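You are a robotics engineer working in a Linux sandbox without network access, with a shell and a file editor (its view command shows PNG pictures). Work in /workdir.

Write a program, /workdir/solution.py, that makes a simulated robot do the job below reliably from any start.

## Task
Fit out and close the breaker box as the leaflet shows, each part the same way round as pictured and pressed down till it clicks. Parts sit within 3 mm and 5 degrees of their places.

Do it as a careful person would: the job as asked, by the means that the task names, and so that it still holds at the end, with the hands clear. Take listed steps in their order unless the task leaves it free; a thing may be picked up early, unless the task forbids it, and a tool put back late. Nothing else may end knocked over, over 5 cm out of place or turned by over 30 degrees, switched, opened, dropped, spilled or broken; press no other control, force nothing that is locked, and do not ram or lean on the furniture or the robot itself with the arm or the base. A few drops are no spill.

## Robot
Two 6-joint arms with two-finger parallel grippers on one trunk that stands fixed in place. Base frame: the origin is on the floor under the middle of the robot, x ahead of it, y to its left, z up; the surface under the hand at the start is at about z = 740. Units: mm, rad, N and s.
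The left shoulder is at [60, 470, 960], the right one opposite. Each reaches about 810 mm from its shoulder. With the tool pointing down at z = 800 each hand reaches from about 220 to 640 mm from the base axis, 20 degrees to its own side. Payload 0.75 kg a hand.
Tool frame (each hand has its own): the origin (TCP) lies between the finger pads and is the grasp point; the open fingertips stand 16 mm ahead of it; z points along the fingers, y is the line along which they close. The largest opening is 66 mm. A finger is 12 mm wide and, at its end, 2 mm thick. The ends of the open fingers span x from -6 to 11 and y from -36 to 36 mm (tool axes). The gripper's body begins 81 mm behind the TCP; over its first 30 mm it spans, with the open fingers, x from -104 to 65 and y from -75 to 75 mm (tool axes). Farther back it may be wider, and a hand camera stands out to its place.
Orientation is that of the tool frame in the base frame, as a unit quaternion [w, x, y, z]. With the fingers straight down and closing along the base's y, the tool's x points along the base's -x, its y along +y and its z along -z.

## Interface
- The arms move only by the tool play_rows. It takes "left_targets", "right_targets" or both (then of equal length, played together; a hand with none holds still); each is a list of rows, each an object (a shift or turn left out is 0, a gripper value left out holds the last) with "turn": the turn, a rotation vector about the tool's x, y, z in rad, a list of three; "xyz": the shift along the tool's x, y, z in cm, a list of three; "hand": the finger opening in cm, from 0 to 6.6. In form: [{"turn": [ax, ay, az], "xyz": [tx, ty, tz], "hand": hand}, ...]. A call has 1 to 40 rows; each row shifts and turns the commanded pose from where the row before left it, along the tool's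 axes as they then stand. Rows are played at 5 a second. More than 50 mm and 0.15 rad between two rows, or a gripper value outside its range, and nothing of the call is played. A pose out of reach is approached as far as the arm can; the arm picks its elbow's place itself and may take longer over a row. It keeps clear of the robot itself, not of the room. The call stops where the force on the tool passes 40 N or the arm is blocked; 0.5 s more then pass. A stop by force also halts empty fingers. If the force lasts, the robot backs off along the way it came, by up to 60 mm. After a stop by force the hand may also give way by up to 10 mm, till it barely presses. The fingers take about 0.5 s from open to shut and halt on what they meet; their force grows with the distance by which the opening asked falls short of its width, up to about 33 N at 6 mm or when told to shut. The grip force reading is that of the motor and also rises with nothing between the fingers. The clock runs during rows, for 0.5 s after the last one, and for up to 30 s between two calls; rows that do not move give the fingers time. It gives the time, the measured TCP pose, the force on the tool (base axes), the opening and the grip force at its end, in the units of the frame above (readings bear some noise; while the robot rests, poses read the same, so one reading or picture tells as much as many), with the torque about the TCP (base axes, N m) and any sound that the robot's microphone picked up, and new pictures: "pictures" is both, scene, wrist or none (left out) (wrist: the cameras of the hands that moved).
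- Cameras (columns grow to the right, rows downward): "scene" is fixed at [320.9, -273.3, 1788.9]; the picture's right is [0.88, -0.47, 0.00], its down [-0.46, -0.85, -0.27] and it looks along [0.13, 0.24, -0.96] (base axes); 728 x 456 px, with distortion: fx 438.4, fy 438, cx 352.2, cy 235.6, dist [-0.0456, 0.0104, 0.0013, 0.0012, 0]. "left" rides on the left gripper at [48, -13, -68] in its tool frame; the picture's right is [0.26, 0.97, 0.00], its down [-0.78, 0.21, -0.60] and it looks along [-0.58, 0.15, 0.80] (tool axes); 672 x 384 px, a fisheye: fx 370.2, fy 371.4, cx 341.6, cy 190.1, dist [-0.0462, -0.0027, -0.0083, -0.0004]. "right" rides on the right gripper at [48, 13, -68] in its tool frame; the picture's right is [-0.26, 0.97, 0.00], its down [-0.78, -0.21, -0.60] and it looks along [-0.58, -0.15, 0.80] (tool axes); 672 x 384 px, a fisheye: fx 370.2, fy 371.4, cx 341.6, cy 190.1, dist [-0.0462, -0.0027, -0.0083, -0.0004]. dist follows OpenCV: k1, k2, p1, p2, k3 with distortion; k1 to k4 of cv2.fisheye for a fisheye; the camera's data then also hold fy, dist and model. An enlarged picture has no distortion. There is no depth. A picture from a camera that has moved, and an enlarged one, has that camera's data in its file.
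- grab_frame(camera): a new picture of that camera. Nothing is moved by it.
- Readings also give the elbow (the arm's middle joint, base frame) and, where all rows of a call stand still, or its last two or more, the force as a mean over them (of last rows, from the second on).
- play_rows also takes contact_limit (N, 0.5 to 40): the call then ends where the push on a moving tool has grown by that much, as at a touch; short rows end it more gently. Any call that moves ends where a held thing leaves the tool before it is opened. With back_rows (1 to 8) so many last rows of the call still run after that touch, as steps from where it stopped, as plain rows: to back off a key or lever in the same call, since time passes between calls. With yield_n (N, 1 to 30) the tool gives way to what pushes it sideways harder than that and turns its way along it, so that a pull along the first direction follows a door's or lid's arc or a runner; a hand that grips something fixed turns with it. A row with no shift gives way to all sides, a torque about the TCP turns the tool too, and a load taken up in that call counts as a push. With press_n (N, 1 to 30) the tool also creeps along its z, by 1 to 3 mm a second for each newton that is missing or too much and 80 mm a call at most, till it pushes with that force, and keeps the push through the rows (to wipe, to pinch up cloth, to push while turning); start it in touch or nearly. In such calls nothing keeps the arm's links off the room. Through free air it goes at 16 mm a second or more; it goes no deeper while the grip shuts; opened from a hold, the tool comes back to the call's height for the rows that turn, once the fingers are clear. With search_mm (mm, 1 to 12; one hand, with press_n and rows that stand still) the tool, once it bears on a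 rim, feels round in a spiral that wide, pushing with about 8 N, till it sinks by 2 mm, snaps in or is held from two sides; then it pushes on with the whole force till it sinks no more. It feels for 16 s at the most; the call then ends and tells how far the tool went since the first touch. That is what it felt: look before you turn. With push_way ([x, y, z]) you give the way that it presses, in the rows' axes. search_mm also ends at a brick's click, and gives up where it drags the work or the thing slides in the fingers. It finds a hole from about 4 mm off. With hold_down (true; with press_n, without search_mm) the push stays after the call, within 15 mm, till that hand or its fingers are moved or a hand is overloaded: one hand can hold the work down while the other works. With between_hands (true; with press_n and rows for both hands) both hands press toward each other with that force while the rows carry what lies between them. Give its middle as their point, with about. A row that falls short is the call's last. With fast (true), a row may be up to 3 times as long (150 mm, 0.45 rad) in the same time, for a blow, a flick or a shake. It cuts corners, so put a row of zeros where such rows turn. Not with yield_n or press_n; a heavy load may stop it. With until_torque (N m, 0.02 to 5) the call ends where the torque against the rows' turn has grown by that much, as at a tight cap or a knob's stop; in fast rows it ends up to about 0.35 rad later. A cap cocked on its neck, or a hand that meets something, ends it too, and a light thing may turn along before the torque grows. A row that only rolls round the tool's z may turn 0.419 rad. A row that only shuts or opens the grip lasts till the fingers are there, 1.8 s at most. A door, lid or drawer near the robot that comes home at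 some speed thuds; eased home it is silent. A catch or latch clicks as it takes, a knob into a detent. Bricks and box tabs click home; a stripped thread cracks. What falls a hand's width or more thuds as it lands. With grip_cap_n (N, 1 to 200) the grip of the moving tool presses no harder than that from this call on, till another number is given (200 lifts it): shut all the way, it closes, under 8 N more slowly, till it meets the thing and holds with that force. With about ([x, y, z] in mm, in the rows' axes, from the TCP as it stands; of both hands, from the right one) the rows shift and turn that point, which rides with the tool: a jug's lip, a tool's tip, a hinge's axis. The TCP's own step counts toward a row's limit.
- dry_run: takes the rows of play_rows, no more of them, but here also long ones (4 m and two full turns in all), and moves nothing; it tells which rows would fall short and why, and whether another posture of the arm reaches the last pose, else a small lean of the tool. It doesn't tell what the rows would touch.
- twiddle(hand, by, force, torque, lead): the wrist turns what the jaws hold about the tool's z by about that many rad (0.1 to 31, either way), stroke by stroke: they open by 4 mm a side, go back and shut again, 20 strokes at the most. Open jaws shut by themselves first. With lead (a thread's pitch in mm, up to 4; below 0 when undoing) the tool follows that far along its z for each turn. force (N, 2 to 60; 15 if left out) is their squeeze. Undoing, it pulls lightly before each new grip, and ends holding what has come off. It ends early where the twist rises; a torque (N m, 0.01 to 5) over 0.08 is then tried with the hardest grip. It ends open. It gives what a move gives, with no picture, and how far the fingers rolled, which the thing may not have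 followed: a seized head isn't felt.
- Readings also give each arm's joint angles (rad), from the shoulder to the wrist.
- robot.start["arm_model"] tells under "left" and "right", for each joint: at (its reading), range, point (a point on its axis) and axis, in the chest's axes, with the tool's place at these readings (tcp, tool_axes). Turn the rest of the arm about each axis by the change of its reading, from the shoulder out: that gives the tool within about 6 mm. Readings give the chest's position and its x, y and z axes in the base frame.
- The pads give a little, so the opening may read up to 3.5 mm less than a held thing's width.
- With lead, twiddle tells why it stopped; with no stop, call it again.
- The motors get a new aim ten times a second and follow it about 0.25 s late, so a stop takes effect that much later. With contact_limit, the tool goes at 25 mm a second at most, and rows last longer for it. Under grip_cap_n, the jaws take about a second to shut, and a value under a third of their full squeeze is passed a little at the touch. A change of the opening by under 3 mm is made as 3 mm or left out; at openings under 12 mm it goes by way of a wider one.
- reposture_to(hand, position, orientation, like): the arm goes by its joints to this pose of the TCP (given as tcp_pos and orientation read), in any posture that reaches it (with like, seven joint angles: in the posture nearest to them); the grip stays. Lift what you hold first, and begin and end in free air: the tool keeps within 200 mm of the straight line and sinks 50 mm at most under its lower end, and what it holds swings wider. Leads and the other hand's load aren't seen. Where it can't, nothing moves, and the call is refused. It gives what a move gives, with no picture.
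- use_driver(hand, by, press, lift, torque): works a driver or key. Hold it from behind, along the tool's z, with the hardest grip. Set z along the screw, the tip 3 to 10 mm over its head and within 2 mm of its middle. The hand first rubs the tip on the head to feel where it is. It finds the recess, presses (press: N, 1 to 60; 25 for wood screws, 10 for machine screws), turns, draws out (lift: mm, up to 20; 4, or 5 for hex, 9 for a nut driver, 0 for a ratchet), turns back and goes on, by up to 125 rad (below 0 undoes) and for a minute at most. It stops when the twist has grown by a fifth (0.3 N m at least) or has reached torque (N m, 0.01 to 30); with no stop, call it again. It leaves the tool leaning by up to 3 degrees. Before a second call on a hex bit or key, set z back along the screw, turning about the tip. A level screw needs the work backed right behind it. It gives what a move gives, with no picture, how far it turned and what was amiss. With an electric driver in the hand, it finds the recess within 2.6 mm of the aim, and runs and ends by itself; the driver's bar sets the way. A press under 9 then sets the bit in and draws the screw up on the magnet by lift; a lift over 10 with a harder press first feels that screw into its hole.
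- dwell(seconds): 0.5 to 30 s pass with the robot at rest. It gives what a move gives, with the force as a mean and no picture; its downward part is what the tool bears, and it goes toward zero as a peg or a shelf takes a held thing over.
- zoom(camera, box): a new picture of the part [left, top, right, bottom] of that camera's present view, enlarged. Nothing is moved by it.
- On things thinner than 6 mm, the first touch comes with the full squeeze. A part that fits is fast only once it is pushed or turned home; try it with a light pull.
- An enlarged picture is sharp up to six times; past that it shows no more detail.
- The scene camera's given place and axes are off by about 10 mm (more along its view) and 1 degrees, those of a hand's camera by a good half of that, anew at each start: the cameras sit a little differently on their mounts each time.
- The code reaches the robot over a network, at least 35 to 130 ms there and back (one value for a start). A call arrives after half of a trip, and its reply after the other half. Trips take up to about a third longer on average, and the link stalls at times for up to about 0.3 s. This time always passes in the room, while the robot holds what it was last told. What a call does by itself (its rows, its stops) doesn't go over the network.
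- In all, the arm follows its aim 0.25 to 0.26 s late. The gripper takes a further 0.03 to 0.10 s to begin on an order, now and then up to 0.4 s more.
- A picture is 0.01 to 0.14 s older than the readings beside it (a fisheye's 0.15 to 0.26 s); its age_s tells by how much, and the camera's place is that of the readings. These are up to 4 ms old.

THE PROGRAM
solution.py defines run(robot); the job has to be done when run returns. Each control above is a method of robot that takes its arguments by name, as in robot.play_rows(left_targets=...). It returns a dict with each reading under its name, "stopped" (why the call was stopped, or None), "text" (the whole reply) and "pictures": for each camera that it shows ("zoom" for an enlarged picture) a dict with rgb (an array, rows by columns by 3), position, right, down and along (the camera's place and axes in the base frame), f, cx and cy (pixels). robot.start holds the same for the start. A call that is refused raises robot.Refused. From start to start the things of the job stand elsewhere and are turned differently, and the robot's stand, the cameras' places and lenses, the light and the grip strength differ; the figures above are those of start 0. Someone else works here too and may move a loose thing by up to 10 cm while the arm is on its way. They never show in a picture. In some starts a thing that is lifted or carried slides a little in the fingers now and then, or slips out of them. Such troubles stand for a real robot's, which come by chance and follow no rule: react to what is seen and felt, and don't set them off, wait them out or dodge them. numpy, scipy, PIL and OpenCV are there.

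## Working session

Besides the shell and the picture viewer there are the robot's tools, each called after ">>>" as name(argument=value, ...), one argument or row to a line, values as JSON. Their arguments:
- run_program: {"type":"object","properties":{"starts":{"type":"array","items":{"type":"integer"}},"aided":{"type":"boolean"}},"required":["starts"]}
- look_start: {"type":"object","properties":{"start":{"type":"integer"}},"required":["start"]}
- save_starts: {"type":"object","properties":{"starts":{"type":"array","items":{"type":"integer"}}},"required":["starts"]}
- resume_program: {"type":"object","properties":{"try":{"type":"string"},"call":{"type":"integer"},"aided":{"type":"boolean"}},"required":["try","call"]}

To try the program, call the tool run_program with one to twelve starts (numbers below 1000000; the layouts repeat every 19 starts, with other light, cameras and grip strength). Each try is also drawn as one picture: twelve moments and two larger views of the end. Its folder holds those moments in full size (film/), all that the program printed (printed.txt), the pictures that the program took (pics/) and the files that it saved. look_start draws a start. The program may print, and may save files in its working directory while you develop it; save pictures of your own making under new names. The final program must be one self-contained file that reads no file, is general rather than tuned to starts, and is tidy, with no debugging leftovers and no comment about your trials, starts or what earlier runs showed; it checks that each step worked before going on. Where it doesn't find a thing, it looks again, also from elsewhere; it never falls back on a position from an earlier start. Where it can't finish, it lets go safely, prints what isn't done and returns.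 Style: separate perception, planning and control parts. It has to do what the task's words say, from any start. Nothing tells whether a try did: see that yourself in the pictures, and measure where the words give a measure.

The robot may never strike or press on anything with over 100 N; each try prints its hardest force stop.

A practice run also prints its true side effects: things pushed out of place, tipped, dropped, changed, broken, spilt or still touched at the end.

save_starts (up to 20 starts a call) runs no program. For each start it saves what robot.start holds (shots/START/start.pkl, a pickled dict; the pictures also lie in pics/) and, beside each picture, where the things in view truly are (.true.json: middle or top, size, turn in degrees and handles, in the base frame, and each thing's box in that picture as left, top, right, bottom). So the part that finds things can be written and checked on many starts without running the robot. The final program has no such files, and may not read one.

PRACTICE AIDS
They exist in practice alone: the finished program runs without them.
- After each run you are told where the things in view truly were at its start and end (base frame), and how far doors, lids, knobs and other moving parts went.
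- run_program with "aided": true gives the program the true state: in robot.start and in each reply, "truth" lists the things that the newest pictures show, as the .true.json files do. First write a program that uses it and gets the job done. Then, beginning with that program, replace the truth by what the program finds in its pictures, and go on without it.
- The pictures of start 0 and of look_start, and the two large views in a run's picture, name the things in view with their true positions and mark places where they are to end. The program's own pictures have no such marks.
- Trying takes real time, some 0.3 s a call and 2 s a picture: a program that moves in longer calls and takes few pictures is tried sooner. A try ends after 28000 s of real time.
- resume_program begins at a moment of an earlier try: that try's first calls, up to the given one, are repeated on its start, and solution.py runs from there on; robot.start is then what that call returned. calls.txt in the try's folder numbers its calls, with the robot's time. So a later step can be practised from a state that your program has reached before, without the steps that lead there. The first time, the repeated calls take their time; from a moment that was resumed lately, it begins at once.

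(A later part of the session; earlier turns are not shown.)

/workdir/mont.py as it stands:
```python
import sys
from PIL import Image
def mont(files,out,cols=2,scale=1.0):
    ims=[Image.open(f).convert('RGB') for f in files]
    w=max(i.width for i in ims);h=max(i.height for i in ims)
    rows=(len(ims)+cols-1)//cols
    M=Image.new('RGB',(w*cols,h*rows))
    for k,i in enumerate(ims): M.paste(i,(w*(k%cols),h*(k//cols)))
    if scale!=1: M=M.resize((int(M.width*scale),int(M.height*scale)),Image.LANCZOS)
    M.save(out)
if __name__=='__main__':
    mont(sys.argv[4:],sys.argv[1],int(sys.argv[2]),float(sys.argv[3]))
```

>>> run_program(
  starts=[159,162,163,164,165,166,167,168,169,170,171],
  aided=true,
)

```text
start 159: the program ran to its end; ended at 1475 s after 1685 calls; force stops 0; side effects: none; picture: runs/043_start159/film.png
truly, at the start (base frame, mm): neutral bar middle [380.0, -285.0, 763.0], turned -90.0 degrees; earth bar middle [380.0, -380.0, 763.0], turned -90.0 degrees; cable entry middle [318.0, -265.0, 757.0], turned -90.0 degrees; cable entry middle [318.0, -330.0, 757.0], turned -90.0 degrees; red-lever main switch middle [542.0, 244.0, 786.0], turned -32.0 degrees; blue-lever safety switch middle [583.0, 130.0, 766.0], turned 35.0 degrees; orange-lever breaker middle [375.0, 200.0, 783.0], turned -90.0 degrees; black-lever breaker middle [375.0, 300.0, 783.0], turned -90.0 degrees; black-lever breaker middle [375.0, 150.0, 783.0], turned -90.0 degrees; green-lever breaker middle [375.0, 250.0, 783.0], turned -90.0 degrees; green-lever breaker middle [375.0, 100.0, 783.0], turned -90.0 degrees; comb busbar middle [329.0, -80.0, 763.0], turned -90.0 degrees; front cover middle [510.0, -360.0, 778.0], turned -90.0 degrees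; blanking plate middle [318.0, -405.0, 754.0], turned -90.0 degrees; blanking plate middle [342.0, -496.0, 752.0], turned -61.0 degrees; breaker box board middle [440.0, -80.0, 748.0], turned -90.0 degrees
truly, at the end (base frame, mm): neutral bar middle [380.0, -285.0, 763.0], turned -90.0 degrees; earth bar middle [380.0, -380.0, 763.0], turned -90.0 degrees; cable entry middle [420.0, -19.0, 763.0], turned -90.0 degrees; cable entry middle [318.0, -330.0, 757.0], turned -90.0 degrees; red-lever main switch middle [542.0, 244.0, 786.0], turned -32.0 degrees; blue-lever safety switch middle [583.0, 130.0, 766.0], turned 35.0 degrees; orange-lever breaker middle [375.0, 200.0, 783.0], turned -90.0 degrees; black-lever breaker middle [375.0, 300.0, 783.0], turned -90.0 degrees; black-lever breaker middle [375.0, 150.0, 783.0], turned -90.0 degrees; green-lever breaker middle [375.0, 250.0, 783.0], turned -90.0 degrees; green-lever breaker middle [375.0, 100.0, 783.0], turned -90.0 degrees; comb busbar middle [329.0, -80.0, 763.0], turned -90.0 degrees; front cover middle [510.0, -360.0, 778.0], turned -90.0 degrees; blanking plate middle [318.0, -405.0, 754.0], turned -90.0 degrees; blanking plate middle [342.0, -496.0, 752.0], turned -61.0 degrees; blue work t-shirt middle [473.0, 513.0, 788.0], its own corners (two of the hem, then the upper outer ends) [[464.0, 607.0, 747.0], [492.0, 503.0, 746.0], [343.0, 593.0, 756.0], [532.0, 582.0, 745.0]], the middle of its top edge [440.0, 402.0, 748.0], 12% lying open
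Setback: the cable entry is not where it was
Setback: the cable entry is not where it was
Setback: the cable entry had to be pushed free
Setback: the cable entry had to be pushed free
Setback: the cable entry had to be pushed free
Setback: the cable entry had to be pushed free
Setback: no cable entry is to be seen
Setback: the cable entry had to be pushed free
Setback: the cable entry is not where it was
Setback: the cable entry is not where it was
Setback: the cable entry had to be pushed free
Setback: no cable entry is to be seen
Setback: the cable entry had to be pushed free
Setback: no cable entry is to be seen
Giving up: too many setbacks.
Not done: fitting the cable entry, fitting the neutral bar, fitting the earth bar, fitting the main switch, fitting the safety switch, fitting the orange breaker, fitting the black breaker, fitting the black breaker, fitting the green breaker, fitting the green breaker, fitting the busbar, fitting the cover, fitting the blanking plate, fitting the blanking plate

start 162: the program ran to its end; ended at 1556 s after 1054 calls; force stops 1, the hardest at 40 N; side effects: none; picture: runs/043_start162/film.png
truly, at the start (base frame, mm): neutral bar middle [430.0, -185.0, 763.0], turned -90.0 degrees; earth bar middle [430.0, -280.0, 763.0], turned -90.0 degrees; cable entry middle [368.0, -165.0, 757.0], turned -90.0 degrees; cable entry middle [368.0, -230.0, 757.0], turned -90.0 degrees; red-lever main switch middle [627.0, 381.0, 766.0], turned 55.0 degrees; blue-lever safety switch middle [571.0, 207.0, 786.0], turned 21.0 degrees; orange-lever breaker middle [425.0, 300.0, 783.0], turned -90.0 degrees; black-lever breaker middle [425.0, 400.0, 783.0], turned -90.0 degrees; black-lever breaker middle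 [425.0, 250.0, 783.0], turned -90.0 degrees; green-lever breaker middle [425.0, 350.0, 783.0], turned -90.0 degrees; green-lever breaker middle [425.0, 200.0, 783.0], turned -90.0 degrees; comb busbar middle [379.0, 20.0, 763.0], turned -90.0 degrees; front cover middle [560.0, -260.0, 778.0], turned -90.0 degrees; blanking plate middle [368.0, -305.0, 754.0], turned -90.0 degrees; blanking plate middle [348.0, -384.0, 754.0], turned -105.0 degrees; breaker box board middle [490.0, 20.0, 748.0], turned -90.0 degrees
truly, at the end (base frame, mm): neutral bar middle [604.0, 67.0, 766.0], turned -89.0 degrees; earth bar middle [604.0, -29.0, 766.0], turned -90.0 degrees; cable entry middle [469.0, 79.0, 763.0], turned -90.0 degrees; cable entry middle [469.0, -41.0, 763.0], turned -90.0 degrees; red-lever main switch middle [546.0, 100.0, 790.0], turned -89.0 degrees; blue-lever safety switch middle [546.0, 64.0, 790.0], turned -90.0 degrees; orange-lever breaker middle [545.0, 37.0, 790.0], turned -90.0 degrees; black-lever breaker middle [546.0, 1.0, 790.0], turned -90.0 degrees; black-lever breaker middle [546.0, 19.0, 790.0], turned -90.0 degrees; green-lever breaker middle [546.0, -17.0, 790.0], turned -90.0 degrees; green-lever breaker middle [546.0, -35.0, 790.0], turned -90.0 degrees; comb busbar middle [510.0, 10.0, 799.0], turned -90.0 degrees; front cover middle [546.0, 19.0, 802.0], turned -90.0 degrees; blanking plate middle [546.0, -53.0, 820.0], turned 90.0 degrees; blanking plate middle [546.0, -71.0, 820.0], turned 90.0 degrees; brown carton left bottom flap middle [383.0, -875.0, 748.0], turned to 0.0 degrees (shut 90.0, open 0.0)
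truly, parts that move: brown carton left bottom flap turns from 90 (shut) to 0 (open) degrees: 0 at the start, 0 to 0 on the way, 0 at the end
Setback: the left arm was stopped: stopped in row 22 (left hand): the held thing left the tool; the commanded pose is now the measured one
Setback: the right arm was stopped: stopped in row 7 (right hand): the held thing left the tool; the commanded pose is now the measured one
The breaker box is fitted out and closed.

start 163: the program ran to its end; ended at 1796 s after 1105 calls; force stops 1, the hardest at 40 N; side effects: none; picture: runs/043_start163/film.png
truly, at the start (base frame, mm): neutral bar middle [480.0, -185.0, 763.0], turned -90.0 degrees; earth bar middle [472.0, -238.0, 754.0], turned -177.0 degrees; cable entry middle [401.0, -36.0, 755.0], turned -86.0 degrees; cable entry middle [409.0, -153.0, 755.0], turned 166.0 degrees; red-lever main switch middle [615.0, 365.0, 783.0], turned -90.0 degrees; blue-lever safety switch middle [701.0, 363.0, 766.0], turned -6.0 degrees; orange-lever breaker middle [475.0, 300.0, 783.0], turned -90.0 degrees; black-lever breaker middle [475.0, 400.0, 783.0], turned -90.0 degrees; black-lever breaker middle [475.0, 250.0, 783.0], turned -90.0 degrees; green-lever breaker middle [475.0, 350.0, 783.0], turned -90.0 degrees; green-lever breaker middle [475.0, 200.0, 783.0], turned -90.0 degrees; comb busbar middle [428.0, 20.0, 763.0], turned -90.0 degrees; front cover middle [610.0, -260.0, 778.0], turned -90.0 degrees; blanking plate middle [418.0, -305.0, 754.0], turned -90.0 degrees; blanking plate middle [440.0, -372.0, 754.0], turned -9.0 degrees; breaker box board middle [540.0, 20.0, 748.0], turned -90.0 degrees
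truly, at the end (base frame, mm): neutral bar middle [654.0, 67.0, 766.0], turned -90.0 degrees; earth bar middle [654.0, -29.0, 766.0], turned 90.0 degrees; cable entry middle [520.0, -41.0, 763.0], turned -90.0 degrees; cable entry middle [520.0, 79.0, 763.0], turned 90.0 degrees; red-lever main switch middle [596.0, 100.0, 790.0], turned -89.0 degrees; blue-lever safety switch middle [596.0, 64.0, 790.0], turned -90.0 degrees; orange-lever breaker middle [596.0, 37.0, 790.0], turned -90.0 degrees; black-lever breaker middle [596.0, 19.0, 790.0], turned -91.0 degrees; black-lever breaker middle [596.0, 1.0, 789.0], turned -91.0 degrees; green-lever breaker middle [596.0, -35.0, 790.0], turned -91.0 degrees; green-lever breaker middle [596.0, -17.0, 790.0], turned -91.0 degrees; comb busbar middle [561.0, 10.0, 799.0], turned -90.0 degrees; front cover middle [596.0, 19.0, 802.0], turned -90.0 degrees; blanking plate middle [596.0, -71.0, 820.0], turned 90.0 degrees; blanking plate middle [596.0, -53.0, 820.0], turned -90.0 degrees; brown carton left bottom flap middle [433.0, -875.0, 748.0], turned to 0.0 degrees (shut 90.0, open 0.0)
truly, parts that move: brown carton left bottom flap turns from 90 (shut) to 0 (open) degrees: 0 at the start, 0 to 0 on the way, 0 at the end
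The breaker box is fitted out and closed.

start 164: the program ran to its end; ended at 2369 s after 1526 calls; force stops 1, the hardest at 40 N; side effects: none; picture: runs/043_start164/film.png
truly, at the start (base frame, mm): neutral bar middle [480.0, -235.0, 763.0], turned -90.0 degrees; earth bar middle [480.0, -330.0, 763.0], turned -90.0 degrees; cable entry middle [475.0, -77.0, 755.0], turned -164.0 degrees; cable entry middle [366.0, -152.0, 747.0], turned 88.0 degrees; red-lever main switch middle [698.0, 287.0, 766.0], turned 0.0 degrees; blue-lever safety switch middle [701.0, 198.0, 766.0], turned 0.0 degrees; orange-lever breaker middle [475.0, 250.0, 783.0], turned -90.0 degrees; black-lever breaker middle [475.0, 350.0, 783.0], turned -90.0 degrees; black-lever breaker middle [475.0, 200.0, 783.0], turned -90.0 degrees; green-lever breaker middle [475.0, 300.0, 783.0], turned -90.0 degrees; green-lever breaker middle [475.0, 150.0, 783.0], turned -90.0 degrees; comb busbar middle [429.0, -30.0, 763.0], turned -90.0 degrees; front cover middle [610.0, -310.0, 778.0], turned -90.0 degrees; blanking plate middle [418.0, -355.0, 754.0], turned -90.0 degrees; blanking plate middle [395.0, -453.0, 751.0], turned -6.0 degrees; breaker box board middle [540.0, -30.0, 748.0], turned -90.0 degrees
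truly, at the end (base frame, mm): neutral bar middle [654.0, 20.0, 766.0], turned -90.0 degrees; earth bar middle [654.0, -76.0, 766.0], turned -90.0 degrees; cable entry middle [520.0, -88.0, 763.0], turned -90.0 degrees; cable entry middle [520.0, 32.0, 763.0], turned 90.0 degrees; red-lever main switch middle [596.0, 53.0, 789.0], turned -90.0 degrees; blue-lever safety switch middle [596.0, 17.0, 790.0], turned -90.0 degrees; orange-lever breaker middle [596.0, -10.0, 790.0], turned -90.0 degrees; black-lever breaker middle [596.0, -28.0, 790.0], turned -90.0 degrees; black-lever breaker middle [596.0, -46.0, 790.0], turned -90.0 degrees; green-lever breaker middle [596.0, -64.0, 790.0], turned -90.0 degrees; green-lever breaker middle [596.0, -82.0, 790.0], turned -91.0 degrees; comb busbar middle [561.0, -37.0, 799.0], turned -90.0 degrees; front cover middle [596.0, -28.0, 802.0], turned -90.0 degrees; blanking plate middle [596.0, -100.0, 820.0], turned 90.0 degrees; blanking plate middle [596.0, -118.0, 820.0], turned -90.0 degrees; brown carton left bottom flap middle [433.0, -925.0, 748.0], turned to 0.0 degrees (shut 90.0, open 0.0)
truly, parts that move: brown carton left bottom flap turns from 90 (shut) to 0 (open) degrees: 0 at the start, 0 to 0 on the way, 0 at the end
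Setback: the cable entry is not where it was
Setback: the main switch had to be pushed free
The breaker box is fitted out and closed.

start 165: the program ran to its end; ended at 1528 s after 1041 calls; force stops 1, the hardest at 40 N; side effects: none; picture: runs/043_start165/film.png
truly, at the start (base frame, mm): neutral bar middle [430.0, -135.0, 763.0], turned -90.0 degrees; earth bar middle [427.0, -201.0, 754.0], turned -173.0 degrees; cable entry middle [368.0, -115.0, 757.0], turned -90.0 degrees; cable entry middle [310.0, -255.0, 747.0], turned 110.0 degrees; red-lever main switch middle [663.0, 376.0, 764.0], turned 0.0 degrees; blue-lever safety switch middle [676.0, 190.0, 762.0], turned 6.0 degrees; orange-lever breaker middle [425.0, 350.0, 783.0], turned -90.0 degrees; black-lever breaker middle [425.0, 450.0, 783.0], turned -90.0 degrees; black-lever breaker middle [425.0, 300.0, 783.0], turned -90.0 degrees; green-lever breaker middle [425.0, 400.0, 783.0], turned -90.0 degrees; green-lever breaker middle [425.0, 250.0, 783.0], turned -90.0 degrees; comb busbar middle [322.0, -129.0, 747.0], turned -89.0 degrees; front cover middle [560.0, -210.0, 778.0], turned -90.0 degrees; blanking plate middle [368.0, -255.0, 754.0], turned -90.0 degrees; blanking plate middle [368.0, -305.0, 754.0], turned -90.0 degrees; breaker box board middle [490.0, 70.0, 748.0], turned -90.0 degrees
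truly, at the end (base frame, mm): neutral bar middle [604.0, 117.0, 766.0], turned -90.0 degrees; earth bar middle [604.0, 21.0, 766.0], turned 90.0 degrees; cable entry middle [470.0, 130.0, 763.0], turned -91.0 degrees; cable entry middle [470.0, 10.0, 763.0], turned 90.0 degrees; red-lever main switch middle [546.0, 151.0, 790.0], turned -90.0 degrees; blue-lever safety switch middle [546.0, 115.0, 790.0], turned -90.0 degrees; orange-lever breaker middle [546.0, 88.0, 790.0], turned -90.0 degrees; black-lever breaker middle [546.0, 52.0, 790.0], turned -91.0 degrees; black-lever breaker middle [546.0, 70.0, 790.0], turned -90.0 degrees; green-lever breaker middle [546.0, 34.0, 790.0], turned -90.0 degrees; green-lever breaker middle [546.0, 16.0, 790.0], turned -90.0 degrees; comb busbar middle [511.0, 61.0, 799.0], turned -90.0 degrees; front cover middle [546.0, 70.0, 802.0], turned -90.0 degrees; blanking plate middle [546.0, -2.0, 820.0], turned 89.0 degrees; blanking plate middle [546.0, -20.0, 820.0], turned 90.0 degrees; brown carton left bottom flap middle [383.0, -825.0, 748.0], turned to 0.0 degrees (shut 90.0, open 0.0)
truly, parts that move: brown carton left bottom flap turns from 90 (shut) to 0 (open) degrees: 0 at the start, 0 to 0 on the way, 0 at the end
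Setback: the left arm was stopped: stopped in row 5 (left hand): the held thing left the tool; the commanded pose is now the measured one
Setback: the green breaker is not where it was
The breaker box is fitted out and closed.

start 166: the program ran to its end; ended at 1425 s after 936 calls; force stops 0; side effects: none; picture: runs/043_start166/film.png
truly, at the start (base frame, mm): neutral bar middle [380.0, -235.0, 763.0], turned -90.0 degrees; earth bar middle [328.0, -182.0, 754.0], turned -9.0 degrees; cable entry middle [282.0, -81.0, 755.0], turned -51.0 degrees; cable entry middle [318.0, -280.0, 757.0], turned -90.0 degrees; red-lever main switch middle [578.0, 316.0, 766.0], turned 21.0 degrees; blue-lever safety switch middle [588.0, 162.0, 766.0], turned 7.0 degrees; orange-lever breaker middle [375.0, 250.0, 783.0], turned -90.0 degrees; black-lever breaker middle [375.0, 350.0, 783.0], turned -90.0 degrees; black-lever breaker middle [375.0, 200.0, 783.0], turned -90.0 degrees; green-lever breaker middle [375.0, 300.0, 783.0], turned -90.0 degrees; green-lever breaker middle [375.0, 150.0, 783.0], turned -90.0 degrees; comb busbar middle [328.0, -30.0, 763.0], turned -90.0 degrees; front cover middle [510.0, -310.0, 778.0], turned -90.0 degrees; blanking plate middle [318.0, -355.0, 754.0], turned -90.0 degrees; blanking plate middle [343.0, -425.0, 754.0], turned 134.0 degrees; breaker box board middle [440.0, -30.0, 748.0], turned -90.0 degrees
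truly, at the end (base frame, mm): neutral bar middle [552.0, 18.0, 766.0], turned -90.0 degrees; earth bar middle [553.0, -78.0, 766.0], turned 90.0 degrees; cable entry middle [418.0, -90.0, 763.0], turned 90.0 degrees; cable entry middle [418.0, 30.0, 763.0], turned -90.0 degrees; red-lever main switch middle [494.0, 51.0, 790.0], turned -90.0 degrees; blue-lever safety switch middle [494.0, 15.0, 790.0], turned -90.0 degrees; orange-lever breaker middle [494.0, -12.0, 790.0], turned -90.0 degrees; black-lever breaker middle [494.0, -48.0, 790.0], turned -90.0 degrees; black-lever breaker middle [494.0, -30.0, 790.0], turned -90.0 degrees; green-lever breaker middle [495.0, -84.0, 790.0], turned -90.0 degrees; green-lever breaker middle [495.0, -66.0, 790.0], turned -90.0 degrees; comb busbar middle [459.0, -39.0, 799.0], turned -90.0 degrees; front cover middle [494.0, -30.0, 802.0], turned -90.0 degrees; blanking plate middle [495.0, -120.0, 820.0], turned 90.0 degrees; blanking plate middle [495.0, -102.0, 820.0], turned 90.0 degrees; red tape gun middle [454.0, -731.0, 769.0], turned 10.0 degrees
The breaker box is fitted out and closed.

start 167: the program ran to its end; ended at 1395 s after 922 calls; force stops 1, the hardest at 40 N; side effects: none; picture: runs/043_start167/film.png
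truly, at the start (base frame, mm): neutral bar middle [430.0, -185.0, 763.0], turned -90.0 degrees; earth bar middle [394.0, -244.0, 754.0], turned 7.0 degrees; cable entry middle [368.0, -165.0, 757.0], turned -90.0 degrees; cable entry middle [319.0, -247.0, 752.0], turned 39.0 degrees; red-lever main switch middle [658.0, 354.0, 764.0], turned 0.0 degrees; blue-lever safety switch middle [565.0, 235.0, 783.0], turned -90.0 degrees; orange-lever breaker middle [425.0, 300.0, 783.0], turned -90.0 degrees; black-lever breaker middle [425.0, 400.0, 783.0], turned -90.0 degrees; black-lever breaker middle [425.0, 250.0, 783.0], turned -90.0 degrees; green-lever breaker middle [425.0, 350.0, 783.0], turned -90.0 degrees; green-lever breaker middle [425.0, 200.0, 783.0], turned -90.0 degrees; comb busbar middle [378.0, 20.0, 763.0], turned -90.0 degrees; front cover middle [560.0, -260.0, 778.0], turned -90.0 degrees; blanking plate middle [368.0, -305.0, 754.0], turned -90.0 degrees; blanking plate middle [319.0, -402.0, 746.0], turned 8.0 degrees; breaker box board middle [490.0, 20.0, 748.0], turned -90.0 degrees
truly, at the end (base frame, mm): neutral bar middle [604.0, 67.0, 766.0], turned -89.0 degrees; earth bar middle [604.0, -29.0, 766.0], turned 90.0 degrees; cable entry middle [470.0, 79.0, 763.0], turned -90.0 degrees; cable entry middle [470.0, -41.0, 763.0], turned -90.0 degrees; red-lever main switch middle [546.0, 100.0, 790.0], turned -91.0 degrees; blue-lever safety switch middle [546.0, 64.0, 790.0], turned -91.0 degrees; orange-lever breaker middle [546.0, 37.0, 790.0], turned -91.0 degrees; black-lever breaker middle [546.0, 1.0, 790.0], turned -90.0 degrees; black-lever breaker middle [546.0, 19.0, 789.0], turned -90.0 degrees; green-lever breaker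 middle [546.0, -35.0, 790.0], turned -90.0 degrees; green-lever breaker middle [546.0, -17.0, 790.0], turned -90.0 degrees; comb busbar middle [511.0, 10.0, 799.0], turned -90.0 degrees; front cover middle [546.0, 19.0, 802.0], turned -90.0 degrees; blanking plate middle [546.0, -71.0, 820.0], turned 90.0 degrees; blanking plate middle [546.0, -53.0, 820.0], turned -90.0 degrees; brown carton left bottom flap middle [383.0, -875.0, 748.0], turned to 0.0 degrees (shut 90.0, open 0.0)
truly, parts that move: brown carton left bottom flap turns from 90 (shut) to 0 (open) degrees: 0 at the start, 0 to 0 on the way, 0 at the end
The breaker box is fitted out and closed.

start 168: the program ran to its end; ended at 1911 s after 1330 calls; force stops 0; side effects: none; picture: runs/043_start168/film.png
truly, at the start (base frame, mm): neutral bar middle [530.0, -135.0, 763.0], turned -90.0 degrees; earth bar middle [530.0, -230.0, 763.0], turned -90.0 degrees; cable entry middle [438.0, -98.0, 755.0], turned -36.0 degrees; cable entry middle [468.0, -180.0, 757.0], turned -90.0 degrees; red-lever main switch middle [738.0, 381.0, 766.0], turned -4.0 degrees; blue-lever safety switch middle [738.0, 293.0, 766.0], turned 12.0 degrees; orange-lever breaker middle [525.0, 350.0, 783.0], turned -90.0 degrees; black-lever breaker middle [525.0, 450.0, 783.0], turned -90.0 degrees; black-lever breaker middle [525.0, 300.0, 783.0], turned -90.0 degrees; green-lever breaker middle [525.0, 400.0, 783.0], turned -90.0 degrees; green-lever breaker middle [525.0, 250.0, 783.0], turned -90.0 degrees; comb busbar middle [478.0, 70.0, 763.0], turned -90.0 degrees; front cover middle [660.0, -210.0, 778.0], turned -90.0 degrees; blanking plate middle [468.0, -255.0, 754.0], turned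 -90.0 degrees; blanking plate middle [488.0, -343.0, 753.0], turned -65.0 degrees; breaker box board middle [590.0, 70.0, 748.0], turned -90.0 degrees
truly, at the end (base frame, mm): neutral bar middle [704.0, 118.0, 766.0], turned -90.0 degrees; earth bar middle [704.0, 22.0, 766.0], turned 90.0 degrees; cable entry middle [569.0, 10.0, 763.0], turned 90.0 degrees; cable entry middle [569.0, 130.0, 763.0], turned -90.0 degrees; red-lever main switch middle [646.0, 151.0, 790.0], turned -90.0 degrees; blue-lever safety switch middle [646.0, 115.0, 790.0], turned -90.0 degrees; orange-lever breaker middle [646.0, 88.0, 790.0], turned -91.0 degrees; black-lever breaker middle [646.0, 52.0, 790.0], turned -90.0 degrees; black-lever breaker middle [646.0, 70.0, 790.0], turned -90.0 degrees; green-lever breaker middle [646.0, 16.0, 790.0], turned -90.0 degrees; green-lever breaker middle [646.0, 34.0, 790.0], turned -90.0 degrees; comb busbar middle [610.0, 61.0, 799.0], turned -90.0 degrees; front cover middle [646.0, 70.0, 802.0], turned -90.0 degrees; blanking plate middle [646.0, -20.0, 820.0], turned -91.0 degrees; blanking plate middle [646.0, -2.0, 820.0], turned 89.0 degrees; brown carton left bottom flap middle [483.0, -825.0, 748.0], turned to 0.0 degrees (shut 90.0, open 0.0)
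truly, parts that move: brown carton left bottom flap turns from 90 (shut) to 0 (open) degrees: 0 at the start, 0 to 0 on the way, 0 at the end
Setback: the left arm was stopped: stopped in row 4 (left hand): the held thing left the tool; the commanded pose is now the measured one
Setback: the blanking plate does not go home
The breaker box is fitted out and closed.

start 169: the program ran to its end; ended at 1617 s after 1091 calls; force stops 0; side effects: none; picture: runs/043_start169/film.png
truly, at the start (base frame, mm): neutral bar middle [369.0, -163.0, 750.0], turned -83.0 degrees; earth bar middle [480.0, -230.0, 763.0], turned -90.0 degrees; cable entry middle [365.0, -98.0, 751.0], turned -164.0 degrees; cable entry middle [418.0, -180.0, 757.0], turned -90.0 degrees; red-lever main switch middle [669.0, 374.0, 766.0], turned 50.0 degrees; blue-lever safety switch middle [722.0, 274.0, 763.0], turned 0.0 degrees; orange-lever breaker middle [475.0, 350.0, 783.0], turned -90.0 degrees; black-lever breaker middle [475.0, 450.0, 783.0], turned -90.0 degrees; black-lever breaker middle [475.0, 300.0, 783.0], turned -90.0 degrees; green-lever breaker middle [475.0, 400.0, 783.0], turned -90.0 degrees; green-lever breaker middle [475.0, 250.0, 783.0], turned -90.0 degrees; comb busbar middle [428.0, 70.0, 763.0], turned -90.0 degrees; front cover middle [610.0, -210.0, 778.0], turned -90.0 degrees; blanking plate middle [418.0, -255.0, 754.0], turned -90.0 degrees; blanking plate middle [424.0, -349.0, 750.0], turned 85.0 degrees; breaker box board middle [540.0, 70.0, 748.0], turned -90.0 degrees
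truly, at the end (base frame, mm): neutral bar middle [654.0, 119.0, 766.0], turned -89.0 degrees; earth bar middle [655.0, 23.0, 766.0], turned 91.0 degrees; cable entry middle [520.0, 10.0, 763.0], turned 91.0 degrees; cable entry middle [520.0, 130.0, 763.0], turned -89.0 degrees; red-lever main switch middle [596.0, 151.0, 790.0], turned -90.0 degrees; blue-lever safety switch middle [596.0, 115.0, 790.0], turned -90.0 degrees; orange-lever breaker middle [597.0, 88.0, 790.0], turned -90.0 degrees; black-lever breaker middle [597.0, 52.0, 790.0], turned -90.0 degrees; black-lever breaker middle [597.0, 70.0, 790.0], turned -90.0 degrees; green-lever breaker middle [597.0, 16.0, 790.0], turned -90.0 degrees; green-lever breaker middle [597.0, 34.0, 790.0], turned -90.0 degrees; comb busbar middle [561.0, 61.0, 799.0], turned -89.0 degrees; front cover middle [597.0, 70.0, 802.0], turned -90.0 degrees; blanking plate middle [597.0, -2.0, 820.0], turned 90.0 degrees; blanking plate middle [597.0, -20.0, 820.0], turned -90.0 degrees; brown carton left bottom flap middle [433.0, -825.0, 748.0], turned to 0.0 degrees (shut 90.0, open 0.0)
truly, parts that move: brown carton left bottom flap turns from 90 (shut) to 0 (open) degrees: 0 at the start, 0 to 0 on the way, 0 at the end
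Setback: the fingers were held up
The breaker box is fitted out and closed.

start 170: the program ran to its end; ended at 1713 s after 1082 calls; force stops 1, the hardest at 40 N; side effects: none; picture: runs/043_start170/film.png
truly, at the start (base frame, mm): neutral bar middle [430.0, -185.0, 763.0], turned -90.0 degrees; earth bar middle [430.0, -280.0, 763.0], turned -90.0 degrees; cable entry middle [379.0, -141.0, 755.0], turned 128.0 degrees; cable entry middle [316.0, -141.0, 752.0], turned -36.0 degrees; red-lever main switch middle [588.0, 307.0, 766.0], turned -94.0 degrees; blue-lever safety switch middle [565.0, 235.0, 783.0], turned -90.0 degrees; orange-lever breaker middle [425.0, 300.0, 783.0], turned -90.0 degrees; black-lever breaker middle [425.0, 400.0, 783.0], turned -90.0 degrees; black-lever breaker middle [425.0, 250.0, 783.0], turned -90.0 degrees; green-lever breaker middle [425.0, 350.0, 783.0], turned -90.0 degrees; green-lever breaker middle [425.0, 200.0, 783.0], turned -90.0 degrees; comb busbar middle [378.0, 20.0, 763.0], turned -90.0 degrees; front cover middle [560.0, -260.0, 778.0], turned -90.0 degrees; blanking plate middle [368.0, -305.0, 754.0], turned -90.0 degrees; blanking plate middle [396.0, -392.0, 754.0], turned 20.0 degrees; breaker box board middle [490.0, 20.0, 748.0], turned -90.0 degrees
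truly, at the end (base frame, mm): neutral bar middle [604.0, 67.0, 766.0], turned -90.0 degrees; earth bar middle [604.0, -29.0, 766.0], turned -91.0 degrees; cable entry middle [470.0, -41.0, 763.0], turned 90.0 degrees; cable entry middle [470.0, 79.0, 763.0], turned -90.0 degrees; red-lever main switch middle [546.0, 100.0, 790.0], turned -90.0 degrees; blue-lever safety switch middle [546.0, 64.0, 790.0], turned -90.0 degrees; orange-lever breaker middle [546.0, 37.0, 789.0], turned -90.0 degrees; black-lever breaker middle [546.0, 1.0, 790.0], turned -89.0 degrees; black-lever breaker middle [546.0, 20.0, 789.0], turned -90.0 degrees; green-lever breaker middle [546.0, -35.0, 790.0], turned -89.0 degrees; green-lever breaker middle [546.0, -17.0, 789.0], turned -89.0 degrees; comb busbar middle [511.0, 10.0, 799.0], turned -90.0 degrees; front cover middle [546.0, 19.0, 802.0], turned -90.0 degrees; blanking plate middle [546.0, -53.0, 820.0], turned 90.0 degrees; blanking plate middle [546.0, -71.0, 820.0], turned -90.0 degrees; brown carton left bottom flap middle [383.0, -875.0, 748.0], turned to 0.0 degrees (shut 90.0, open 0.0)
truly, parts that move: brown carton left bottom flap turns from 90 (shut) to 0 (open) degrees: 0 at the start, 0 to 0 on the way, 0 at the end
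Setback: the cable entry is not where it was
Setback: the blanking plate does not go home
The breaker box is fitted out and closed.

start 171: the program ran to its end; ended at 1795 s after 1202 calls; force stops 0; side effects: none; picture: runs/043_start171/film.png
truly, at the start (base frame, mm): neutral bar middle [430.0, -235.0, 763.0], turned -90.0 degrees; earth bar middle [430.0, -330.0, 763.0], turned -90.0 degrees; cable entry middle [353.0, -189.0, 755.0], turned -87.0 degrees; cable entry middle [368.0, -280.0, 757.0], turned -90.0 degrees; red-lever main switch middle [662.0, 293.0, 764.0], turned 0.0 degrees; blue-lever safety switch middle [642.0, 190.0, 766.0], turned 5.0 degrees; orange-lever breaker middle [425.0, 250.0, 783.0], turned -90.0 degrees; black-lever breaker middle [425.0, 350.0, 783.0], turned -90.0 degrees; black-lever breaker middle [425.0, 200.0, 783.0], turned -90.0 degrees; green-lever breaker middle [425.0, 300.0, 783.0], turned -90.0 degrees; green-lever breaker middle [425.0, 150.0, 783.0], turned -90.0 degrees; comb busbar middle [389.0, -88.0, 755.0], turned 6.0 degrees; front cover middle [560.0, -310.0, 778.0], turned -90.0 degrees; blanking plate middle [434.0, -187.0, 754.0], turned 91.0 degrees; blanking plate middle [368.0, -405.0, 754.0], turned -90.0 degrees; breaker box board middle [490.0, -30.0, 748.0], turned -90.0 degrees
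truly, at the end (base frame, mm): neutral bar middle [604.0, 19.0, 766.0], turned -90.0 degrees; earth bar middle [604.0, -77.0, 766.0], turned 91.0 degrees; cable entry middle [470.0, -89.0, 763.0], turned 90.0 degrees; cable entry middle [470.0, 31.0, 763.0], turned -90.0 degrees; red-lever main switch middle [546.0, 52.0, 790.0], turned -91.0 degrees; blue-lever safety switch middle [546.0, 17.0, 789.0], turned -91.0 degrees; orange-lever breaker middle [546.0, -11.0, 790.0], turned -90.0 degrees; black-lever breaker middle [546.0, -47.0, 790.0], turned -91.0 degrees; black-lever breaker middle [546.0, -29.0, 789.0], turned -90.0 degrees; green-lever breaker middle [546.0, -83.0, 790.0], turned -90.0 degrees; green-lever breaker middle [546.0, -65.0, 790.0], turned -91.0 degrees; comb busbar middle [511.0, -38.0, 799.0], turned -90.0 degrees; front cover middle [546.0, -29.0, 802.0], turned -90.0 degrees; blanking plate middle [546.0, -119.0, 820.0], turned 90.0 degrees; blanking plate middle [546.0, -101.0, 820.0], turned 90.0 degrees; brown carton left bottom flap middle [383.0, -925.0, 748.0], turned to 0.0 degrees (shut 90.0, open 0.0)
truly, parts that move: brown carton left bottom flap turns from 90 (shut) to 0 (open) degrees: 0 at the start, 0 to 0 on the way, 0 at the end
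Setback: the cable entry is not where it was
The breaker box is fitted out and closed.
```

```bash
cd /workdir && cp bak/final042.py solution.py; grep -E "SETBACK|search v[0-9]+ <|absent|=====" runs/043_start159/log.txt | sed -E 's/ +/ /g' | cut -c1-170 | head -60; grep -m2 survey runs/043_start159/log.txt | grep -o "<cable[^>]*>"; grep -B1 -A1 "!!.*force on the tool" runs/043*/log.txt | cut -c1-110 | grep -v '!!'
```

```text
122 ===== t=114 real=183 cpu=33 mem=254 cable entry
231 search v231 <cable e [-34. 172. 7.] t90/0 err [ 88.1 357.2 -2.1] dy55>
236 absent <cable e [-34. 172. 7.] t90/0 err [ 88.1 357.2 -2.1] dy55> v236
236 SETBACK the cable entry is not where it was 
372 search v372 <cable e [-33. 172. 7.] t89/0 err [ 88.8 356.9 -2. ] dy-36>
377 absent <cable e [-33. 172. 7.] t89/0 err [ 88.8 356.9 -2. ] dy-36> v377
377 SETBACK the cable entry is not where it was 
542 search v542 <cable e [ 51. 115. 13.] t2/0 err [173.4 300.4 3.6] dy-89>
558 SETBACK the cable entry had to be pushed free 
646 search v646 <cable e [ 56. 116. 12.] t3/0 err [178.3 300.5 3.4] dy-89>
661 SETBACK the cable entry had to be pushed free 
798 search v798 <cable e [-122. -185. 9.] t1/0 err [ 0. -0.5 0. ] dy-1>
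852 ===== t=655 real=1080 cpu=235 mem=254 cable entry
890 search v890 <cable e [ -8. 116. 16.] t2/3 err [79.9 55. -6.5] dy90>
905 SETBACK the cable entry had to be pushed free 
960 search v960 <cable e [ -8. 116. 16.] t1/3 err [79.9 55. -6. ] dy89>
974 SETBACK the cable entry had to be pushed free 
1089 SETBACK no cable entry is to be seen 
1146 search v1146 <cable e [ -4. 116. 15.] t3/3 err [83.9 54.9 -6.7] dy90>
1161 SETBACK the cable entry had to be pushed free 
1212 search v1212 <cable e [-83. 65. 39.] t79/3 err [ 4.8 4.3 16.5] dy27>
1239 absent <cable e [-83. 65. 39.] t79/0 err [-62.2 4.3 23.5] dy27> v1239
1239 SETBACK the cable entry is not where it was 
1290 search v1290 <cable e [-16. 92. 30.] t8/0 err [ 5.5 31.2 15.5] dy6>
1298 absent <cable e [-16. 92. 30.] t8/0 err [ 5.5 31.2 15.5] dy6> v1298
1298 SETBACK the cable entry is not where it was 
1354 search v1354 <cable e [ 62. 116. 13.] t6/0 err [83.3 54.6 -1.9] dy-88>
1369 SETBACK the cable entry had to be pushed free 
1490 SETBACK no cable entry is to be seen 
1546 search v1546 <cable e [ 56. 115. 13.] t6/0 err [77.2 54.4 -2.3] dy90>
1560 SETBACK the cable entry had to be pushed free 
1679 SETBACK no cable entry is to be seen 
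1679 ===== t=1460 real=2036 cpu=408 mem=254 nest
runs/043_start162/log.txt-1038 gripped 8.00 7.40 [0.3 0.  1.3]
runs/043_start162/log.txt-1039   haul [0. 0. 0.] [-30.3  -0.8   0.1] [10.  -6.2  4.2] 7.40
--
runs/043_start163/log.txt-1089 gripped 8.00 7.60 [-0.2  0.  -0.8]
runs/043_start163/log.txt-1090   haul [0. 0. 0.] [-43.7  -1.3   2.4] [10.9 -6.4 -1.4] 7.60
--
runs/043_start164/log.txt-1511 gripped 8.00 7.50 [-0.9  0.7  0.9]
runs/043_start164/log.txt-1512   haul [0. 0. 0.] [-44.6   0.7   1.2] [16.2  9.  -0.2] 7.50
--
runs/043_start165/log.txt-1020 gripped 8.00 7.60 [-0.5  0.3 -0.5]
runs/043_start165/log.txt-1021   haul [0. 0. 0.] [-24.6  -1.    1.9] [ 16.4 -11.9  -0.4] 7.60
--
runs/043_start167/log.txt-906 gripped 8.00 7.50 [ 0.   0.3 -0.7]
runs/043_start167/log.txt-907   haul [0. 0. 0.] [-60.6  -0.6   3. ] [ 5.  -4.  -0.5] 7.60
--
runs/043_start170/log.txt-1067 gripped 8.00 7.60 [-1.1  1.1 -2.4]
runs/043_start170/log.txt-1068   haul [0. 0. 0.] [-52.8  -0.9   1.2] [ 15.6 -11.1   0. ] 7.60
```

```bash
cd /workdir && python3 mont.py tmp/m.png 2 0.8 runs/043_start159/v{0231,0542,0890,1212,1290,1354}.jpg; cat tmp/views.py; sed -n 1,175p src/d_vision.py
```

```text
from lib import *
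import pickle,json,glob,os,re
from PIL import Image
np.set_printoptions(precision=2,suppress=True,linewidth=170)
def pics(run):
    calls=[i+1 for i,l in enumerate(open(f'runs/{run}/calls.txt')) if 'zoom' in l]
    fs=sorted(glob.glob(f'runs/{run}/pics/*_zoom.png'),key=lambda f:int(os.path.basename(f).split('_')[0]))
    return dict(zip(calls,fs))
def picture(f):
    j=json.load(open(f[:-3]+'json')); j['rgb']=np.array(Image.open(f).convert('RGB')); return j
SH={s.name:s for s in LARGEST_FIRST}
def restore(run,n,P=None):
    d=pickle.load(open(f'runs/{run}/s{n:04d}.pkl','rb')); P=P or pics(run)
    cam=Camera(d['cam']); cam.tint=d['tint']; v=View(picture(P[n]),cam)
    parts=[Part(SH[a],b) for a,b,c in d['parts']]
    bodies=[Frame(pose(),None,board_solids())]+parts+[Frame(t@pose(Y*s*o/2),None,finger_solids(s)) for t,o,_ in d['arms'] for s in(-1,1)]
    return v,bodies,parts,d
import lib,sys,time
class U(pickle.Unpickler):
    def find_class(s,m,n):
        if n=='Spy' or 'Refused' in n: return type('Spy',(Exception,) if n!='Spy' else (),{})
        if n=='shape_named': return SH.get
        if m.startswith('<') or m in('solution','__main__'): return getattr(lib,n)
        return super().find_class(m,n)
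def job(run,n): return U(open(f'runs/{run}/job{n}.pkl','rb')).load()

# ======================================================================================
# Perception: fitting models to pictures
# ======================================================================================

# Each material's hue as (log red/green, log blue/green), its scatter in hue and in saturation,
# and the range of its log brightness.
COLOURS = {MAT: (-0.325, -0.02, 0.035, 0.04, 3.3, 5.2), WOOD: (0.155, -0.47, 0.04, 0.06, 3.6, 5.6),
           PINE: (0.02, -0.17, 0.035, 0.04, 4.1, 5.7), WHITE: (-0.05, -0.01, 0.045, 0.04, 4.3, 6.0),
           DARK: (-0.03, -0.01, 0.07, 0.06, 2.0, 4.6), BLUE: (-0.72, 0.42, 0.12, 0.18, 3.2, 5.3),
           GREEN: (-0.88, -0.44, 0.07, 0.22, 3.4, 5.4), ORANGE: (0.6, -0.37, 0.13, 0.1, 3.6, 5.3),
           AMBER: (0.5, -1.05, 0.1, 0.2, 3.6, 5.4), RED: (1.08, -0.17, 0.1, 0.15, 2.8, 4.7),
           YELLOW: (0.09, -1.05, 0.07, 0.18, 3.9, 5.7), BRASS: (0.05, -0.3, 0.09, 0.25, 3.2, 5.6),
           GREY: (-0.05, 0.02, 0.07, 0.06, 2.2, 4.85), SHADE: (-0.05, -0.15, 0.2, 0.2, 2.0, 4.15)}
HUE_STEP, HUE_BINS, SHADE_STEP, SHADE_BINS = 0.02, 160, 0.15, 42
GLARE = 0  # the code of an overexposed pixel


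def colour_table():
    """For each material and each quantised colour: how well they go together (0 to 250)."""
    hues = (np.arange(HUE_BINS) - HUE_BINS // 2) * HUE_STEP
    a, b, shade = np.meshgrid(hues, hues, np.arange(SHADE_BINS) * SHADE_STEP, indexing='ij')
    table = np.full((OTHER + 1, a.size), 125, np.uint8)
    grain = 1.8 * np.exp(-shade)
    for material, (red, blue, across, along, darkest, brightest) in COLOURS.items():
        c, s = unit([red, blue])
        distance = ((((a - red) * c + (b - blue) * s) / np.hypot(along, grain)) ** 2
                    + (((a - red) * s - (b - blue) * c) / np.hypot(across, grain)) ** 2
                    + ((shade - np.clip(shade, darkest, brightest)) / 0.09) ** 2)
        table[material] = (250 / (1 + (distance / 7) ** 2)).ravel()
    table[[WHITE, PINE], GLARE] = 250
    return table


COLOUR_TABLE = colour_table()


def hue_and_shade(rgb):
    log = np.log(rgb.astype(np.float32) + 8)
    return cv2.transform(log, np.float32([[1, -1, 0], [0, -1, 1], [0, 1, 0]]))


def colour_codes(colours):
    hue = np.clip(colours[..., :2] / HUE_STEP + HUE_BINS // 2 + 0.5, 0, HUE_BINS - 1).astype(np.int32)
    shade = np.clip(colours[..., 2] / SHADE_STEP + 0.5, 0, SHADE_BINS - 1).astype(np.int32)
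    return (hue[..., 0] * HUE_BINS + hue[..., 1]) * SHADE_BINS + shade


def colour_cast(colours, guess):
    """A picture's cast and exposure: the shift that makes mat, wood and white look as they should."""
    colours = colours[::8, ::8].reshape(-1, 3)
    if guess is None:
        def fit(cast):
            return np.log(COLOUR_TABLE[[[MAT], [WOOD], [WHITE]], colour_codes(colours - cast)].mean(1)
                          + 5).sum() - 4 * np.dot(cast, cast)
        shifts = np.arange(-0.24, 0.25, 0.03)
        guess = np.array(max(itertools.product(shifts, shifts, [0]), key=fit))
    mat = colours[np.linalg.norm((colours - guess)[:, :2] - COLOURS[MAT][:2], axis=1) < 0.08]
    if len(mat) < 0.05 * len(colours):
        return guess
    return np.r_[np.median(mat[:, :2], axis=0) - COLOURS[MAT][:2], np.percentile(mat[:, 2], 70) - 4.86]


class Frame:
    """A pose relative to a parent frame (None: the board), with the solids that it carries."""

    def __init__(self, local, parent=None, solids=()):
        self.local, self.parent, self.solids = local, parent, list(solids)

    @property
    def world(self):
        return self.local if self.parent is None else self.parent.world @ self.local

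    def chain(self):
        return [self] + (self.parent.chain() if self.parent else [])

    def attach(self, parent):
        self.local = self.world if parent is None else inv(parent.world) @ self.world
        self.parent = parent


class Camera(Frame):
    tint = None


def camera_pose(picture):
    axes = np.stack([picture['right'], picture['down'], picture['along']], axis=1)
    return pose(picture['position'], Rotation.from_matrix(axes).as_matrix())


def sample(image, pixels):
    flat = pixels.reshape(len(pixels), -1, 2).astype(np.float32)
    values = cv2.remap(image, flat, None, cv2.INTER_LINEAR, borderMode=cv2.BORDER_REPLICATE)
    return values.reshape(pixels.shape[:-1] + image.shape[2:])


class Outline:
    """Points on the visible edges of some bodies in one view."""

    def __init__(self, view, bodies, **columns):
        self.view, self.bodies, self.columns = view, bodies, columns
        self.__dict__.update(columns)

    def __len__(self):
        return len(self.owner)

    def only(self, keep):
        return Outline(self.view, self.bodies, **{k: v[keep] for k, v in self.columns.items()})

    def in_camera(self):
        to_camera = inv(self.view.camera.world)
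        poses = np.array([to_camera @ b.world for b in self.bodies])[self.owner]
        return np.einsum('nij,nj->ni', poses[:, :3, :3], self.point) + poses[:, :3, 3]

    def sway(self, frame):
        """For each point 1, -1 or 0: it moves in the picture with, against or not with the frame."""
        carried = np.array([frame in b.chain() for b in self.bodies], int)
        return carried[self.owner] - (frame in self.view.camera.chain())

    def jacobian(self, frames):
        """Motion of the points across their edges (pixels) for steps of the frames."""
        p = self.in_camera()
        slope = np.c_[self.normal, -(self.normal * p[:, :2]).sum(1) / p[:, 2]] * (self.view.f / p[:, 2:])
        blocks = []
        for frame in frames:
            to_frame = inv(frame.world) @ self.view.camera.world
            s = slope @ to_frame[:3, :3].T
            blocks.append(np.c_[s, np.cross(apply(to_frame, p), s)] * self.sway(frame)[:, None])
        return np.hstack(blocks)


class View:
    """An undistorted picture, the frame of the camera that took it, and bodies that are not in it."""

    def __init__(self, picture, camera, unseen=()):
        self.camera, self.rgb, self.unseen = camera, picture['rgb'], unseen
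        self.f, self.centre = picture['f'], np.array([picture['cx'], picture['cy']])
        self.size = np.array(self.rgb.shape[1::-1])
        smooth = cv2.GaussianBlur(self.rgb.astype(np.float32), (0, 0), 0.8)
        log, colours = np.log(smooth + 20), hue_and_shade(smooth)
        self.gradient = [cv2.Sobel(log, -1, dx, 1 - dx, scale=1 / 8) for dx in (1, 0)]
        tint = colour_cast(colours, camera.tint)
        camera.tint = tint if camera.tint is None else 0.7 * camera.tint + 0.3 * tint
        colours -= np.float32(np.r_[tint[:2], (tint[2] + camera.tint[2]) / 2])
        self.codes = colour_codes(colours)
        self.codes[cv2.inRange(smooth, (238, 238, 215), (256,) * 3) > 0] = GLARE

    def likeness(self, materials, pixels):
        """How well the colours at the pixels go with the materials."""
        u, v = (np.clip(pixels[..., i] + 0.5, 0, self.size[i] - 1).astype(int) for i in (0, 1))
        return COLOUR_TABLE[materials, self.codes[v, u]] * np.float32(1 / 250)

    def pixels(self, in_camera):
        return self.centre + self.f * in_camera[..., :2] / np.maximum(in_camera[..., 2:], 1)

    def project(self, points):
        return self.pixels(apply(inv(self.camera.world), points))

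    def rays(self, pixels):
        return np.concatenate([(pixels - self.centre) / self.f, np.ones_like(pixels[..., :1])], -1)

    def on_plane(self, pixels, height):
        camera = self.camera.world
        rays = self.rays(np.asarray(pixels, float)) @ camera[:3, :3].T
        return camera[:3, 3] + rays * (height - camera[2, 3]) / rays[..., 2:]

    def shows(self, pixels, margin=0):
        return ((pixels >= margin) & (pixels <= self.size - 1 - margin)).all(-1)

    def placed(self, bodies):
        """The solids that reach into the picture, in the camera's frame."""
        to_camera, result = inv(self.camera.world), []
        for index, body in enumerate(bodies):
            a = to_camera @ body.world
            for solid in () if body in self.unseen else body.solids:
```

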